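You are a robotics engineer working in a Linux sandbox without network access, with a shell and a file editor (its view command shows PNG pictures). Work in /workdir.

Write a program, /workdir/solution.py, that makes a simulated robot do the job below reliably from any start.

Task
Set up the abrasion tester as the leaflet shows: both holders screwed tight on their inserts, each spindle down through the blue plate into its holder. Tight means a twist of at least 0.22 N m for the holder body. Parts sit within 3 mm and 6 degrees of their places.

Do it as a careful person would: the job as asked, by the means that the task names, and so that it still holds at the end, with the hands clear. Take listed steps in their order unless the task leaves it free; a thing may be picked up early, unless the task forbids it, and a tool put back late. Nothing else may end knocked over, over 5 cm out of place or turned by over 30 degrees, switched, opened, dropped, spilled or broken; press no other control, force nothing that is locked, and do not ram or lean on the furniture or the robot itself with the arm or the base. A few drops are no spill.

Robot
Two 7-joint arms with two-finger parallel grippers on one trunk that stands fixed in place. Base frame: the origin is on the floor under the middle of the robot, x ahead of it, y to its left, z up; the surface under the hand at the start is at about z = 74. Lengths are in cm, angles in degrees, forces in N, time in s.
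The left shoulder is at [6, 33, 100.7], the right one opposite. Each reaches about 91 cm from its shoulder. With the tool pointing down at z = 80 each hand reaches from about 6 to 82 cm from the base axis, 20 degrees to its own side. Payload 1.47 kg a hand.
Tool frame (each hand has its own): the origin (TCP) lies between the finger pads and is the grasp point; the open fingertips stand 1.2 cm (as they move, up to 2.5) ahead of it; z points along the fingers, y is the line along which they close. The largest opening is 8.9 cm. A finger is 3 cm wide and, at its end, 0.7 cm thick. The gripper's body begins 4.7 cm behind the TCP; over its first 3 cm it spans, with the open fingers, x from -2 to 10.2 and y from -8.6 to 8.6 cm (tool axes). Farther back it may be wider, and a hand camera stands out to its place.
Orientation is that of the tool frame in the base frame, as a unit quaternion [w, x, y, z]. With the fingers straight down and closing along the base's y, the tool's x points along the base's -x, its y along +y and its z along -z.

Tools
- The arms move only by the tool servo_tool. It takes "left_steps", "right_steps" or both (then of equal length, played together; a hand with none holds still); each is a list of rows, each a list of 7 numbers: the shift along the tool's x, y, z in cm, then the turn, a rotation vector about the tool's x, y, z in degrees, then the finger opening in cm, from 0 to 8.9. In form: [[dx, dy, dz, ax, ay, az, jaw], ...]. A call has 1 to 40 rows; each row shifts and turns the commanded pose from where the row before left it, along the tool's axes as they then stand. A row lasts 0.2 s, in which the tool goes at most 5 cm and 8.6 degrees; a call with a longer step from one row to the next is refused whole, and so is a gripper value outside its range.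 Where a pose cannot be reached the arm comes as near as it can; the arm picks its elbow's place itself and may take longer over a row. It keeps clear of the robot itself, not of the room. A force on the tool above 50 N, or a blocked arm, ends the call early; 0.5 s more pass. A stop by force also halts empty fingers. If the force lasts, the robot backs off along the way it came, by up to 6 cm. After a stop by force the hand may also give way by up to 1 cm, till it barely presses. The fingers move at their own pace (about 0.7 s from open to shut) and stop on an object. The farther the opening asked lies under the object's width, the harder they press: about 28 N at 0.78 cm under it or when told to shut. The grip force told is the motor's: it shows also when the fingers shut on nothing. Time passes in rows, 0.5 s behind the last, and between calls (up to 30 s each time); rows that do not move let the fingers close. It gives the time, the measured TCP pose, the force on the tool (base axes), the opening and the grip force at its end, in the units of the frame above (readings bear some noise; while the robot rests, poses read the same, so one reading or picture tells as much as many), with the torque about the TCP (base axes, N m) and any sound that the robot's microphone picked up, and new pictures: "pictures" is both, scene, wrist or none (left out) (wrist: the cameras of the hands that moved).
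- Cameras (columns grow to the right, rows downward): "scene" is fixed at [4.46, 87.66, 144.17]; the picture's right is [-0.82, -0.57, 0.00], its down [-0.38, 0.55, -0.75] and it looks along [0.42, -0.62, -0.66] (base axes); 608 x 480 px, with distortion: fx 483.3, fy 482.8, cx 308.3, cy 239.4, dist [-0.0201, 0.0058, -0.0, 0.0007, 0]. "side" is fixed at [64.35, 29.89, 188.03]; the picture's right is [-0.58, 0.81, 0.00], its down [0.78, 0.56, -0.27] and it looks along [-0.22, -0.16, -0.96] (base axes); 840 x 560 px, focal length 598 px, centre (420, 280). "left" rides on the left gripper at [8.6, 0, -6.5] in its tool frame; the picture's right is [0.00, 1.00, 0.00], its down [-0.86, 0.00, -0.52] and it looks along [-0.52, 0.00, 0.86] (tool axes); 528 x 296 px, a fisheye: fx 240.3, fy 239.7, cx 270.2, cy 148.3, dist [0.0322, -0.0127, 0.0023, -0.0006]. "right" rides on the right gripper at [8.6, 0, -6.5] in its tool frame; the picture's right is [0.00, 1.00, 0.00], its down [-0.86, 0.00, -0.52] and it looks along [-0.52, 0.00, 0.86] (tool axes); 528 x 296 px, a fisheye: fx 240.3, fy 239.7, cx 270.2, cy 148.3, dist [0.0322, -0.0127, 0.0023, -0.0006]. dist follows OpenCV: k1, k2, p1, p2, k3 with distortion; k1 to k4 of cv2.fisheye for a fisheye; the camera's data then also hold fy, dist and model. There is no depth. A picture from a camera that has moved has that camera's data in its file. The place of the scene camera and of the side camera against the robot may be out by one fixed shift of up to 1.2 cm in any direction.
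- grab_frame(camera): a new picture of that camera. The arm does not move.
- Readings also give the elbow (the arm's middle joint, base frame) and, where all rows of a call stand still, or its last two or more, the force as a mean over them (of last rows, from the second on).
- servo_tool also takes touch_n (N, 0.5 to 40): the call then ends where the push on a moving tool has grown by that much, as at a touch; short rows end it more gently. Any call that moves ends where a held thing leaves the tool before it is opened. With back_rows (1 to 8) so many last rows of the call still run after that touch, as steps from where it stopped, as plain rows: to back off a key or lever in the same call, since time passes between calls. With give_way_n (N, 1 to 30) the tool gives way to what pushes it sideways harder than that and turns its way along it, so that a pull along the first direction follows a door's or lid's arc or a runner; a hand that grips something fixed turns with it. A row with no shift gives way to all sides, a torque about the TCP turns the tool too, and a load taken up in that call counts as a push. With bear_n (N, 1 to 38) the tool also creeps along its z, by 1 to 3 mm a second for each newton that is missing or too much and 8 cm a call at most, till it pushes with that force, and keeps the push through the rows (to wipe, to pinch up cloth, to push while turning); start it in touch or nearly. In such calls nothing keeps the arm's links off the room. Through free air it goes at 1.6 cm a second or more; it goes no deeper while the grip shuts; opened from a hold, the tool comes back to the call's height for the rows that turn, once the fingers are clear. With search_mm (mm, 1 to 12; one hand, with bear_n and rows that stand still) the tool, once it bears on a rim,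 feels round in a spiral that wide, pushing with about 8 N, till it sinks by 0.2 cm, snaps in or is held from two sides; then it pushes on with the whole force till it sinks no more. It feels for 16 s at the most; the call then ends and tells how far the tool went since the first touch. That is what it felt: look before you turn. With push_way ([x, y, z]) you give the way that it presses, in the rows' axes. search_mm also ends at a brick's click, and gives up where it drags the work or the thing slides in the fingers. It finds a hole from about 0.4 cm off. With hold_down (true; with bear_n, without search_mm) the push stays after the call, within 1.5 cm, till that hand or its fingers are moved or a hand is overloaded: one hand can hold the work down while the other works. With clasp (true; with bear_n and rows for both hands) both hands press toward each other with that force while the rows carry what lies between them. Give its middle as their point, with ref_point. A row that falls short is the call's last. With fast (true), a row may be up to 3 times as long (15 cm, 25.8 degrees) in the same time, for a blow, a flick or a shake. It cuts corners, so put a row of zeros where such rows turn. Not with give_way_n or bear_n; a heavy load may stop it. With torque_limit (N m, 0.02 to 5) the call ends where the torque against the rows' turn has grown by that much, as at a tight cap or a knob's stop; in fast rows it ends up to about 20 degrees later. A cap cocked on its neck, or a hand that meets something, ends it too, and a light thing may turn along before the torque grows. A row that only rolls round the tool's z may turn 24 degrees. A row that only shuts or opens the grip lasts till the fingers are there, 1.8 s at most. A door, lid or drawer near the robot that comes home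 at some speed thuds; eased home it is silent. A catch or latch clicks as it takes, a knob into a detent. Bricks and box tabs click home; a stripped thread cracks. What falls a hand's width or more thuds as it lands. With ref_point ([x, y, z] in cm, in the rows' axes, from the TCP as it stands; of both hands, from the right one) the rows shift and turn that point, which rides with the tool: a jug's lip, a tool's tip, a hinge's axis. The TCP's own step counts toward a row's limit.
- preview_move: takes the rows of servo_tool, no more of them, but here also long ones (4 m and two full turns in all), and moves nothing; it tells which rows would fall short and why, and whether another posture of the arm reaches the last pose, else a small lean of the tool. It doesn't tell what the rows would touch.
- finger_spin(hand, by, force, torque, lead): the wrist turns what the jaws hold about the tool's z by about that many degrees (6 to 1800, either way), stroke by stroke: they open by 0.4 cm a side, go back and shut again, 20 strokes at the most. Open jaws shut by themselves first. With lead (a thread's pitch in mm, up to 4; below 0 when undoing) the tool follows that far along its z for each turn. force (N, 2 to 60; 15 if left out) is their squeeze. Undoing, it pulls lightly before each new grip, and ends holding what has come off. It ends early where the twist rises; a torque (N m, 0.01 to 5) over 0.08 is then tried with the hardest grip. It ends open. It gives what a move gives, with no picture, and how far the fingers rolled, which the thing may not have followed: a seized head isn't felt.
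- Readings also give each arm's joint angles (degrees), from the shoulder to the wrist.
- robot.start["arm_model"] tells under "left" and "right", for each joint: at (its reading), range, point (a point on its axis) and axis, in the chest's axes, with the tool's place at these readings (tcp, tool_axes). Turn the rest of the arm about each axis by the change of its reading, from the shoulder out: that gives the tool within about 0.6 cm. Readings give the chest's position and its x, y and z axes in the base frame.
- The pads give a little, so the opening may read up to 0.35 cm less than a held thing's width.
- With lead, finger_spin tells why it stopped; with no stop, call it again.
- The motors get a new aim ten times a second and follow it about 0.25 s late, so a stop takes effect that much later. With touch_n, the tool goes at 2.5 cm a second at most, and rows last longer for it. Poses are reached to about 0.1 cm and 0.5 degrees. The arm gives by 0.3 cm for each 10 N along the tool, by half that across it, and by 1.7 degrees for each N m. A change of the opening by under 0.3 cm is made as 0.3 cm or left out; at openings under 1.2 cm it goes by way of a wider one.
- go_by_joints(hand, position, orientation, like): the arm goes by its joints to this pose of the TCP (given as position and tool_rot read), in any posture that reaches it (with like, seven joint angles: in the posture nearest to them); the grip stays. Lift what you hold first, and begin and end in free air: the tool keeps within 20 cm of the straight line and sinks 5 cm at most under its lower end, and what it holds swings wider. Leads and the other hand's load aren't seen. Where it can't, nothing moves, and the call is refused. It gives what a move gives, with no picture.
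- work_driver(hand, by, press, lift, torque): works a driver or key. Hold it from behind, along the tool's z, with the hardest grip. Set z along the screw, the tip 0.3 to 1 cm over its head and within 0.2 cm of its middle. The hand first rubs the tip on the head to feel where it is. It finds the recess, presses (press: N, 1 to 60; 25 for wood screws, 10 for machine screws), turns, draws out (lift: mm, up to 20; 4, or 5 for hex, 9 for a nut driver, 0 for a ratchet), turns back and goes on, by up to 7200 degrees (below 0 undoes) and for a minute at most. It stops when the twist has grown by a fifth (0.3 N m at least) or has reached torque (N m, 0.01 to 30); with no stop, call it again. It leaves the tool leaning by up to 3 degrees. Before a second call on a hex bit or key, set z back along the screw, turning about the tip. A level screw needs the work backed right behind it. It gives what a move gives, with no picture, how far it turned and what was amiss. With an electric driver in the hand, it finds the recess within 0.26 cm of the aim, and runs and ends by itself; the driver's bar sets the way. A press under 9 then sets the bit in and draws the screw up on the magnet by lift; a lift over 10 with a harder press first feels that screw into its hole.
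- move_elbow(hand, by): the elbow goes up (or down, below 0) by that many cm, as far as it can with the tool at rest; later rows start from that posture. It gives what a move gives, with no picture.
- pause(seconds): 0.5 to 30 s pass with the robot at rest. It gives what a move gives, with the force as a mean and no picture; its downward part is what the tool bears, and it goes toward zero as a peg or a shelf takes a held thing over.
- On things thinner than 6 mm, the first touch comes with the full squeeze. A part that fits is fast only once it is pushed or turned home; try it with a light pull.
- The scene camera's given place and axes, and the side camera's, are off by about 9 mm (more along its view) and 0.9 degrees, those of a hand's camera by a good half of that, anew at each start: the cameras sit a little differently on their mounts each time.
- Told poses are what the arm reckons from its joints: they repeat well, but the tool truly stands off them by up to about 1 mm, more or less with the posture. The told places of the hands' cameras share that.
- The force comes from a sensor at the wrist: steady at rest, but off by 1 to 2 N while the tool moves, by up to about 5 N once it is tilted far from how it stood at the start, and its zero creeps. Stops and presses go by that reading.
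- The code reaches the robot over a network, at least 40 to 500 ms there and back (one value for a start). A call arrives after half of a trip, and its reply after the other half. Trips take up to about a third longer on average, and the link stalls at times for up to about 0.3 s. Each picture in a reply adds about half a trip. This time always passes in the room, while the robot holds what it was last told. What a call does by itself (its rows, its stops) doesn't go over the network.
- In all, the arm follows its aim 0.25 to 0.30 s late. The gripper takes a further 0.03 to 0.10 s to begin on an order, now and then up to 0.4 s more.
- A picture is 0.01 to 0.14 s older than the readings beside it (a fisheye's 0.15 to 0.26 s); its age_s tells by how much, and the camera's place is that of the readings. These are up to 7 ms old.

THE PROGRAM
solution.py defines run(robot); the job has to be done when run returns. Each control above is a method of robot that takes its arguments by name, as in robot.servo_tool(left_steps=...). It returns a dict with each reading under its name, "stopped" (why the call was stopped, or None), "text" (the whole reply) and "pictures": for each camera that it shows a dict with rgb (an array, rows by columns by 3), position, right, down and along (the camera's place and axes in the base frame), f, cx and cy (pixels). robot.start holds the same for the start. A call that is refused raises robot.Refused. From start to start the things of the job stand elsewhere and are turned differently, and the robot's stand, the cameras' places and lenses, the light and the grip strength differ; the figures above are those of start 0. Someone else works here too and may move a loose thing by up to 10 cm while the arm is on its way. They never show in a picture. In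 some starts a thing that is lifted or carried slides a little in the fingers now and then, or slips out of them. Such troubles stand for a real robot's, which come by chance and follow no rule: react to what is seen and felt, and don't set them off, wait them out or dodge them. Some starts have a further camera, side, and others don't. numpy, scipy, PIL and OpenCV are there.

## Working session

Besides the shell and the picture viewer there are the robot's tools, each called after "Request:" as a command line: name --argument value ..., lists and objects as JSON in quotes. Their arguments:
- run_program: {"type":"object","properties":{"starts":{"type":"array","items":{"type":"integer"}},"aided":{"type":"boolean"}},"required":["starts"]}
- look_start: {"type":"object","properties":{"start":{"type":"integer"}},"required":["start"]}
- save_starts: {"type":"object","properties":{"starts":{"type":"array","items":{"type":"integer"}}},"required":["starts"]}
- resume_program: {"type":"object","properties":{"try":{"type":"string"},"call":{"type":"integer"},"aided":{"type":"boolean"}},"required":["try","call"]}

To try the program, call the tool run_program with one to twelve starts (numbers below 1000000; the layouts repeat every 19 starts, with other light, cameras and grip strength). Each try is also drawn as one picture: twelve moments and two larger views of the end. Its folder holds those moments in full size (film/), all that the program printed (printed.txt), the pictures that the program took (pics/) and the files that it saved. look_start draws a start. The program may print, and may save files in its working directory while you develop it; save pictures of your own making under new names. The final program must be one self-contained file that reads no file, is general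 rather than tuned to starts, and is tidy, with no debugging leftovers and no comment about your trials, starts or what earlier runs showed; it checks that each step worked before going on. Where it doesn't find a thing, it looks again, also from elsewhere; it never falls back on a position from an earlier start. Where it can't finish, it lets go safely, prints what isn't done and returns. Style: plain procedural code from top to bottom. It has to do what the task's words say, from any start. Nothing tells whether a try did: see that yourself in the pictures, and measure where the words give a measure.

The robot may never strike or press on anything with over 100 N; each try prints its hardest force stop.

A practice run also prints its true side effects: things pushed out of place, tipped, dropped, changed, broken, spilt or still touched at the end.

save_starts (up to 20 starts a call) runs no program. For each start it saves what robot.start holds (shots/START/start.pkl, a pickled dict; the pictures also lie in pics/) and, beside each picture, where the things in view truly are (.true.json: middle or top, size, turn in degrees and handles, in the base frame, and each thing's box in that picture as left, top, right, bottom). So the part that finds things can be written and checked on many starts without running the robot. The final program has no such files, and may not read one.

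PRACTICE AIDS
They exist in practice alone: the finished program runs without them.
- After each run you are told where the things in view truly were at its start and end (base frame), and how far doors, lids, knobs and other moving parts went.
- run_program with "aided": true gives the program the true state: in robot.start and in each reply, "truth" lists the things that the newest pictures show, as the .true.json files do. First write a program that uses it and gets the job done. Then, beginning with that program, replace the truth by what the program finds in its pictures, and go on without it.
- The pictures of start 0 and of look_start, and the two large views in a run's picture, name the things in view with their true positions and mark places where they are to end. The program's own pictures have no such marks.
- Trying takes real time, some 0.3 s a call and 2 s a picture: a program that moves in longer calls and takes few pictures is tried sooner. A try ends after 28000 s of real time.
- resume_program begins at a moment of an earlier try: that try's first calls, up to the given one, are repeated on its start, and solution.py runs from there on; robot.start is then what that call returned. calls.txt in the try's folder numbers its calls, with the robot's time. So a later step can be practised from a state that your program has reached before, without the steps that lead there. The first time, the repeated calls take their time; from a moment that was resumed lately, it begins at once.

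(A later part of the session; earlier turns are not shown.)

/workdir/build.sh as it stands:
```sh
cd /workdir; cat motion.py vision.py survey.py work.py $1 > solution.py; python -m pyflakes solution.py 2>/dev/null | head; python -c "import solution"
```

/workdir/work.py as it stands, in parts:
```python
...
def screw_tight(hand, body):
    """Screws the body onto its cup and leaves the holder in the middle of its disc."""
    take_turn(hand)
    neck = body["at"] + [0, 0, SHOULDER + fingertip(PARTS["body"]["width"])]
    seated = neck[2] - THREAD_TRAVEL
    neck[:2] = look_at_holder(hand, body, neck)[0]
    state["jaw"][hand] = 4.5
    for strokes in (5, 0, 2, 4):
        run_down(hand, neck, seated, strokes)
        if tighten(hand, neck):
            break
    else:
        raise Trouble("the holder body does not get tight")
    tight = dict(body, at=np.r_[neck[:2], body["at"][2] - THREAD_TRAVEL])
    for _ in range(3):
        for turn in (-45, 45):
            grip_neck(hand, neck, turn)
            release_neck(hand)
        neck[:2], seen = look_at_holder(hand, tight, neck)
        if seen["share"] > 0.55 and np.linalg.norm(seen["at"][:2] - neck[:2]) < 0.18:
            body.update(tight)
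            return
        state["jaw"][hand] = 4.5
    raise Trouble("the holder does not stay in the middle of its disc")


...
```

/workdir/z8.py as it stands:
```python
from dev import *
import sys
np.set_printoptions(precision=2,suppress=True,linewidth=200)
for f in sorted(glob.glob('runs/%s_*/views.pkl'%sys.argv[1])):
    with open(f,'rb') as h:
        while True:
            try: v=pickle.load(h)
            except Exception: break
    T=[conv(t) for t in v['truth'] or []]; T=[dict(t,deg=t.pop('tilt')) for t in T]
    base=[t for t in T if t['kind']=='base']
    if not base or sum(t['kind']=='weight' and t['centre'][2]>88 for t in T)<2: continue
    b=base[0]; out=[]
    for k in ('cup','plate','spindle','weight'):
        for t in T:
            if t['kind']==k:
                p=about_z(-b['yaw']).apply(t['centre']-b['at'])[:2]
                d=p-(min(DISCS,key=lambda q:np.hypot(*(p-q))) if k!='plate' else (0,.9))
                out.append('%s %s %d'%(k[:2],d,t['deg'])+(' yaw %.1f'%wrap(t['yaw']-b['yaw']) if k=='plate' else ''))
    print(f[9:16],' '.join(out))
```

View /workdir/runs/039_start85/film.png

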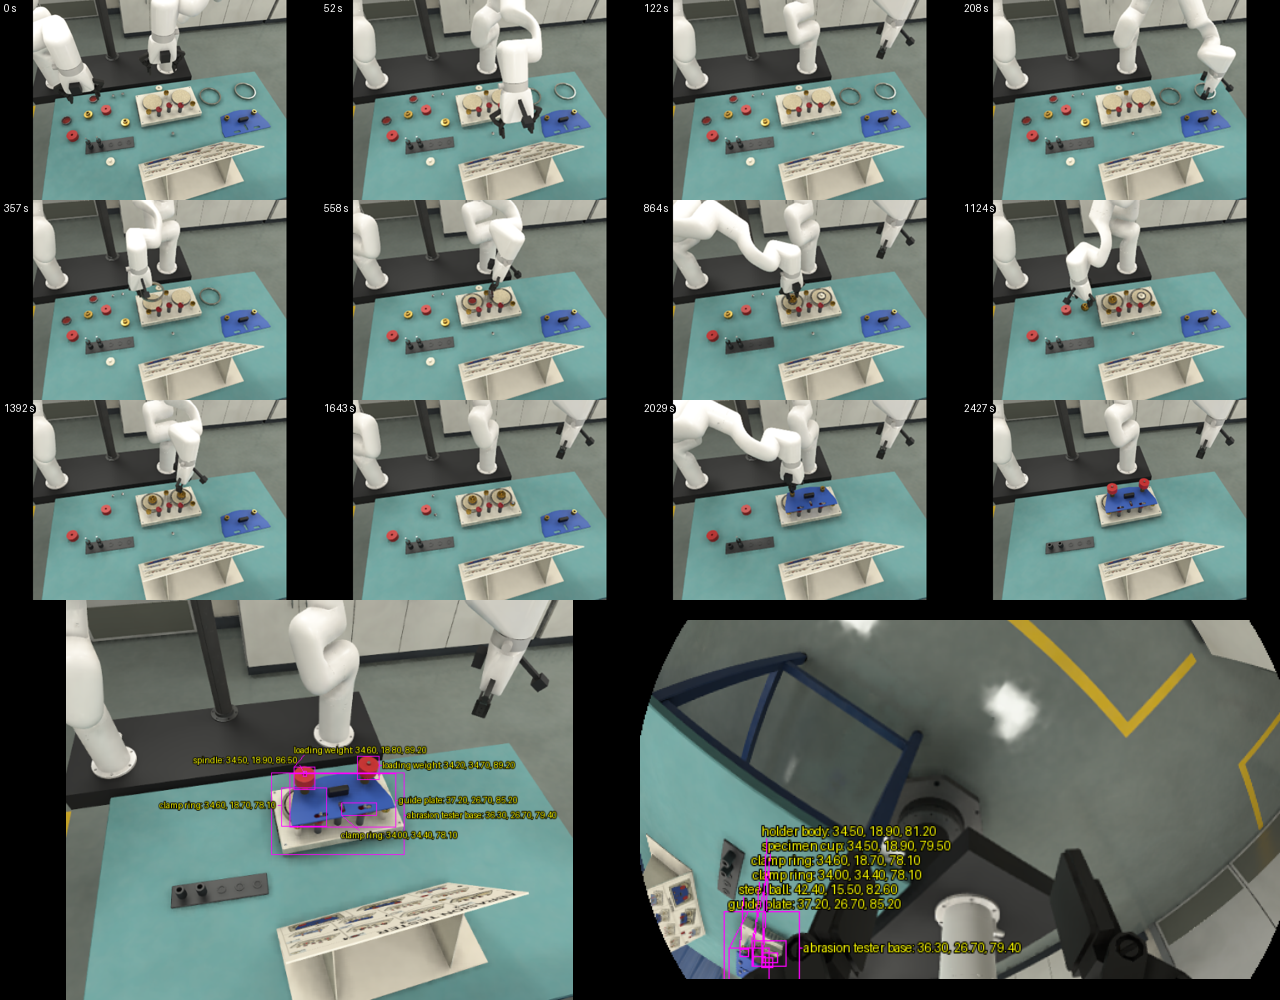

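```bash
cd /workdir && tail -32 runs/039_start85/out.txt | cut -c1-170; sed -i "s/for k in ('cup','plate','spindle','weight')/for k in sys.argv[2:]/" z8.py; python z8.py '03[69]' ring insert
```

```text
880 2229   lowered True [0.05 0.04 0.12] [-0.4 -0.8  0. ] 0.77
884 2235   see see_closely spindle [0.02 0.06 0.  ] sh 0.79 ev 0.78 err [-0.18 -0.11  0.  ] tilt 0/1
884 2235 plan weight [ 45.  -21.8  74. ] slant 0 [34.7 18.8 87.8] right lean 0/0 pad [0.   0.   2.26] yaws 20 150 cost 0.8
886 2246 move_elbow right [  70.  -38.  -88.   97.  142.  -86. -143.] [ 103.  -12. -149.   94.  174.  -76. -174.] 2.1s
887 2252 go_by_joints right [ 103.  -12. -149.   94.  174.  -76. -174.] [-56. -18.   4. 125.   1.  73.  -1.] 6.3s
889 2257 move_elbow right [-22. -10.  38. 136.   7.  52. -10.] [-22. -10.  38. 136.   7.  52. -10.] 1.3s
891 2259   see see_closely weight [0.12 0.04 0.  ] sh 0.97 ev 0.87 err [ 0.02 -0.01  0.05] tilt 0/0
898 2275 DROPPED weight row 12 [38.11  5.22 88.42]
898 2275 TROUBLE the weight slipped out
902 2290 move_elbow left [-43. -24.  71. 131.  26.  60.  71.] [-29. -14.  60. 132.  15.  57.  80.] 1.5s
904 2291 MOVED loading weight [45.1, -21.7, 75.3] [39.3, 0.9, 75.3] 0
906 2298 move_elbow left [  1. -17.  40. 143.  18.  36. -14.] [ 24. -14.  16. 143.   7.  35.  -5.] 1.6s
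911 2308  search [38.1  5.2] [39.28  0.87 73.97] ev 0.88 err [-0.01 -0.03  0.02] tilt 1/0
911 2308 found weight [39.29  0.87 74.  ] slant 0
911 2308 plan weight [39.3  0.9 74. ] slant 0 [34.7 18.8 87.8] left lean 0/0 pad [0.   0.   2.26] yaws 320 260 cost 0.5
914 2323   see see_closely weight [ 0.03 -0.02  0.  ] sh 0.96 ev 0.85 err [ 0.02 -0.05  0.05] tilt 0/0
921 2337   see aim plate [-0.09 -0.08  0.  ] sh 0.86  err [ 0.   -0.06 -0.  ] tilt 0/0
921 2337   see aim weight [0.   0.   0.01] sh 1.00  err [ 0.02 -0.08  0.08] tilt 0/0
921 2337   aim slide 0.00 
926 2349   lowered True [-0.01  0.02  0.05] [ 0.6 -0.1 -2.4] 4.97
930 2355   see see_closely weight [0.03 0.06 0.  ] sh 0.90 ev 0.83 err [ 0.  0. -0.] tilt 0/0
930 2355 plan weight [32.8 -5.2 74. ] slant 0 [34.1 34.4 87.8] left lean 0/0 pad [0.   0.   2.26] yaws 300 110 cost 1.8
933 2361   see see_closely weight [ 0.13 -0.17  0.  ] sh 0.97 ev 0.86 err [-0.02 -0.02  0.05] tilt 0/0
940 2378   see aim plate [-0.07  0.05  0.  ] sh 0.86  err [ 0.02  0.07 -0.  ] tilt 0/0
940 2378   see aim weight [0.   0.   0.01] sh 0.83  err [ 0.05  0.02 -0.04] tilt 0/0
940 2378   aim slide 0.00 
943 2387   lowered True [0.07 0.02 0.03] [ 0.7 -0.6 -2.4] 4.97
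947 2393   see see_closely weight [0.2  0.23 0.  ] sh 0.81 ev 0.79 err [ 0.05 -0.01 -0.  ] tilt 0/3
953 2407 move_elbow left [ 45. -42. -30. 143. -20.  76. -49.] [ 29. -37. -17. 143. -11.  73. -58.] 1.4s
956 2413 move_elbow left [  42.  -58.  -26.  151.  -22.   85. -117.] [  20.  -52.  -12.  152.   -9.   80. -132.] 1.5s
957 2413  search [34.2 34.7] [34.17 34.63 87.84] ev 0.86 err [ 0.01 -0.   -0.01] tilt 3/3
957 2413 found weight [34.21 34.7  87.85] slant 0
start72 ri [-0.07 -0.07] 0 ri [ 0.02 -0.03] 0 in [-0.07 -0.07] 0 in [ 0.02 -0.03] 0
start74 ri [0.04 0.04] 0 ri [-0.02 -0.05] 0 in [-0.02  0.05] 0 in [-0.04  0.24] 0
start76 ri [-0.02 -0.05] 0 ri [-0.07 -0.16] 0 in [-0.01  0.15] 0 in [0.04 0.04] 0
start78 ri [ 0.  -0.1] 0 ri [ 0.1 -0. ] 0 in [0.1 0.1] 0 in [0. 0.] 0
start79 ri [0.03 0.07] 0 ri [ 0.03 -0.07] 0 in [ 0.13 -0.08] 0 in [ 0.12 -0.03] 0
start80 ri [-0.1  0. ] 0 ri [ 0.1 -0.1] 0 in [-0.  -0.1] 0 in [ 0.1 -0.1] 0
start82 ri [0.   0.07] 0 ri [0.06 0.01] 0 in [-0.05 -0.08] 0 in [0.01 0.17] 0
start83 ri [-0.06  0.01] 0 ri [ 0.01 -0.03] 0 in [-0.05 -0.09] 0 in [ 0.02 -0.13] 0
start84 ri [-0. -0.] 0 ri [-0.   0.1] 0 in [ 0.1 -0. ] 0 in [0.1 0.1] 0
start85 ri [ 0.02 -0.03] 0 ri [0.14 0.02] 0 in [ 0.12 -0.13] 0 in [-0.16  0.03] 0
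start86 ri [0.1 0.1] 0 ri [-0.  0.] 0 in [0.  0.1] 0 in [0.1 0. ] 0
start90 ri [0.02 0.05] 0 ri [-0.04 -0.06] 0 in [0.02 0.05] 0 in [-0.05  0.14] 0
start92 ri [ 0.  -0.1] 0 ri [0.  0.1] 0 in [0.2 0.1] 0 in [0.1 0. ] 0
start95 ri [0.08 0.05] 0 ri [-0.06 -0.06] 0 in [-0.12  0.06] 0 in [-0.06 -0.06] 0
```

```bash
cd /workdir && for d in runs/039_start8[4-6] runs/039_start9[025] runs/036_start7[2468] runs/036_start8[02]; do echo $d; grep -E "look_at_holder" $d/out.txt | awk 'NR%4==3||NR%4==0' | cut -c1-120 | sed 's/see look_at_holder//'; done | head -70
```

```text
runs/039_start84
500 1068    base [-0.07 -0.09  0.  ] sh 0.87  err [-0.12 -0.06  0.  ] tilt 0/0
500 1068    body [-0.11 -0.09  0.  ] sh 0.85  err [-7.18 49.31  5.6 ] tilt 0/0
634 1317    base [0.03 0.01 0.  ] sh 0.91  err [-0.01  0.04  0.  ] tilt 0/0
634 1317    body [0.08 0.07 0.  ] sh 0.90  err [-0.01 -0.02  0.  ] tilt 0/0
runs/039_start85
420 1050    base [ 0.   -0.01  0.  ] sh 0.86  err [-0.07 -0.03  0.  ] tilt 0/0
420 1050    body [0.01 0.09 0.  ] sh 0.83  err [-0.03  0.    0.  ] tilt 0/0
569 1391    base [ 0.09 -0.01  0.  ] sh 0.87  err [ 0.02 -0.03  0.  ] tilt 0/0
569 1391    body [-0.   -0.08  0.  ] sh 0.87  err [-0.44 15.41  0.  ] tilt 0/0
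runs/039_start86
376 893    base [-0.    0.02  0.  ] sh 0.85  err [0.02 0.01 0.  ] tilt 0/0
376 893    body [-0.05 -0.05  0.  ] sh 0.85  err [-0.02  0.02  0.  ] tilt 0/0
512 1188    base [ 0.01 -0.01  0.  ] sh 0.91  err [ 0.03 -0.02  0.  ] tilt 0/0
512 1188    body [0.2  0.08 0.  ] sh 0.90  err [  0.23 -15.44   0.  ] tilt 0/0
runs/039_start90
418 915    base [-0.06  0.03  0.  ] sh 0.93  err [-0.01  0.07  0.  ] tilt 0/0
418 915    body [-0.12  0.04  0.  ] sh 0.80  err [-0.03  0.01  0.  ] tilt 0/0
552 1168    base [-0.01  0.08  0.  ] sh 0.83  err [0.04 0.12 0.  ] tilt 0/0
552 1168    body [-0.03  0.03  0.  ] sh 0.87  err [15.69 -1.18  0.  ] tilt 0/0
runs/039_start92
420 938    base [ 0.   -0.05  0.  ] sh 0.85  err [ 0.04 -0.06  0.  ] tilt 0/0
420 938    body [ 0.01 -0.05  0.  ] sh 0.86  err [ 0.02 -0.03  0.  ] tilt 0/0
542 1192    base [-0.   -0.07  0.  ] sh 0.92  err [ 0.03 -0.08  0.  ] tilt 0/0
542 1192    body [-0.05 -0.07  0.  ] sh 0.91  err [  0.01 -15.67   0.  ] tilt 0/0
runs/039_start95
346 732    base [ 0.04 -0.01  0.  ] sh 0.84  err [0.01 0.02 0.  ] tilt 0/0
346 732    body [-0.02  0.01  0.  ] sh 0.93  err [ 7.54 44.86  5.6 ] tilt 0/0
477 1000    base [0.04 0.01 0.  ] sh 0.83  err [0.01 0.03 0.  ] tilt 0/0
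477 1000    body [-0.03 -0.03  0.  ] sh 0.92  err [-0.02  0.03  0.  ] tilt 0/0
runs/036_start72
349 753    base [0.07 0.   0.  ] sh 0.83  err [0.05 0.03 0.  ] tilt 0/0
349 753    body [-0.03 -0.01  0.  ] sh 0.89  err [11.33 35.51  5.6 ] tilt 0/0
484 1024    base [-0.05 -0.02  0.  ] sh 0.87  err [-0.07  0.    0.  ] tilt 0/0
484 1024    body [-0.03  0.03  0.  ] sh 0.75  err [-0.05  0.04  0.  ] tilt 0/0
runs/036_start74
312 589    base [ 0.06 -0.01  0.  ] sh 0.91  err [0.07 0.03 0.  ] tilt 0/0
312 589    body [ 0.03 -0.03  0.  ] sh 0.88  err [-14.21  46.01   5.6 ] tilt 0/0
433 826    base [ 0.04 -0.02  0.  ] sh 0.88  err [0.06 0.02 0.  ] tilt 0/0
433 826    body [0.09 0.02 0.  ] sh 0.87  err [-0.06 -0.07  0.  ] tilt 0/0
runs/036_start76
306 596    base [ 0.08 -0.    0.  ] sh 0.82  err [-0.05 -0.01  0.  ] tilt 0/0
306 596    body [-0.08 -0.08  0.  ] sh 0.85  err [-0.1  -0.07  0.  ] tilt 0/0
459 888    base [0.1  0.04 0.  ] sh 0.84  err [-0.02  0.04  0.  ] tilt 0/0
459 888    body [-0.08 -0.02  0.  ] sh 0.82  err [-15.65  -1.23   0.  ] tilt 0/0
runs/036_start78
368 740    base [ 0.06 -0.04  0.  ] sh 0.82  err [-0.02 -0.    0.  ] tilt 0/0
368 740    body [0.07 0.01 0.  ] sh 0.85  err [-0.  0.  0.] tilt 0/0
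491 979    base [ 0.07 -0.05  0.  ] sh 0.91  err [-0.02 -0.01  0.  ] tilt 0/0
491 979    body [-0.03  0.01  0.  ] sh 0.87  err [  0.02 -15.6    0.  ] tilt 0/0
runs/036_start80
336 772    base [-0.04 -0.05  0.  ] sh 0.90  err [-0.06 -0.01  0.  ] tilt 0/0
336 772    body [-0.13 -0.06  0.  ] sh 0.89  err [-17.07  33.22   5.6 ] tilt 0/0
535 1206    base [-0.01 -0.04  0.  ] sh 0.76  err [-0.03 -0.01  0.  ] tilt 0/0
535 1206    body [-0.09 -0.06  0.  ] sh 0.88  err [-0.11 -0.09  0.  ] tilt 0/0
runs/036_start82
371 736    base [ 0.05 -0.1   0.  ] sh 0.91  err [ 0.03 -0.08  0.  ] tilt 0/0
371 736    body [-0.03 -0.02  0.  ] sh 0.88  err [-0.92 38.    5.6 ] tilt 0/0
497 992    base [ 0.04 -0.1   0.  ] sh 0.86  err [ 0.02 -0.08  0.  ] tilt 0/0
497 992    body [-0.01  0.01  0.  ] sh 0.89  err [-0.06 -0.13  0.  ] tilt 0/0
```

```bash
cd /workdir && python - <<'E'
def sub(f,a,b):
    s=open(f).read(); assert s.count(a)==1,(f,a,s.count(a)); open(f,'w').write(s.replace(a,b))
sub('work.py','''    for _ in range(3):
        for turn in (-45, 45):''','''    for allowed in (0.11, 0.14, 0.17, 0.2):
        for turn in (-45, 45):''')
sub('work.py','neck[:2]) < 0.18:','neck[:2]) < allowed:')
E
sh build.sh aided.py
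```

```text
(no output)
```

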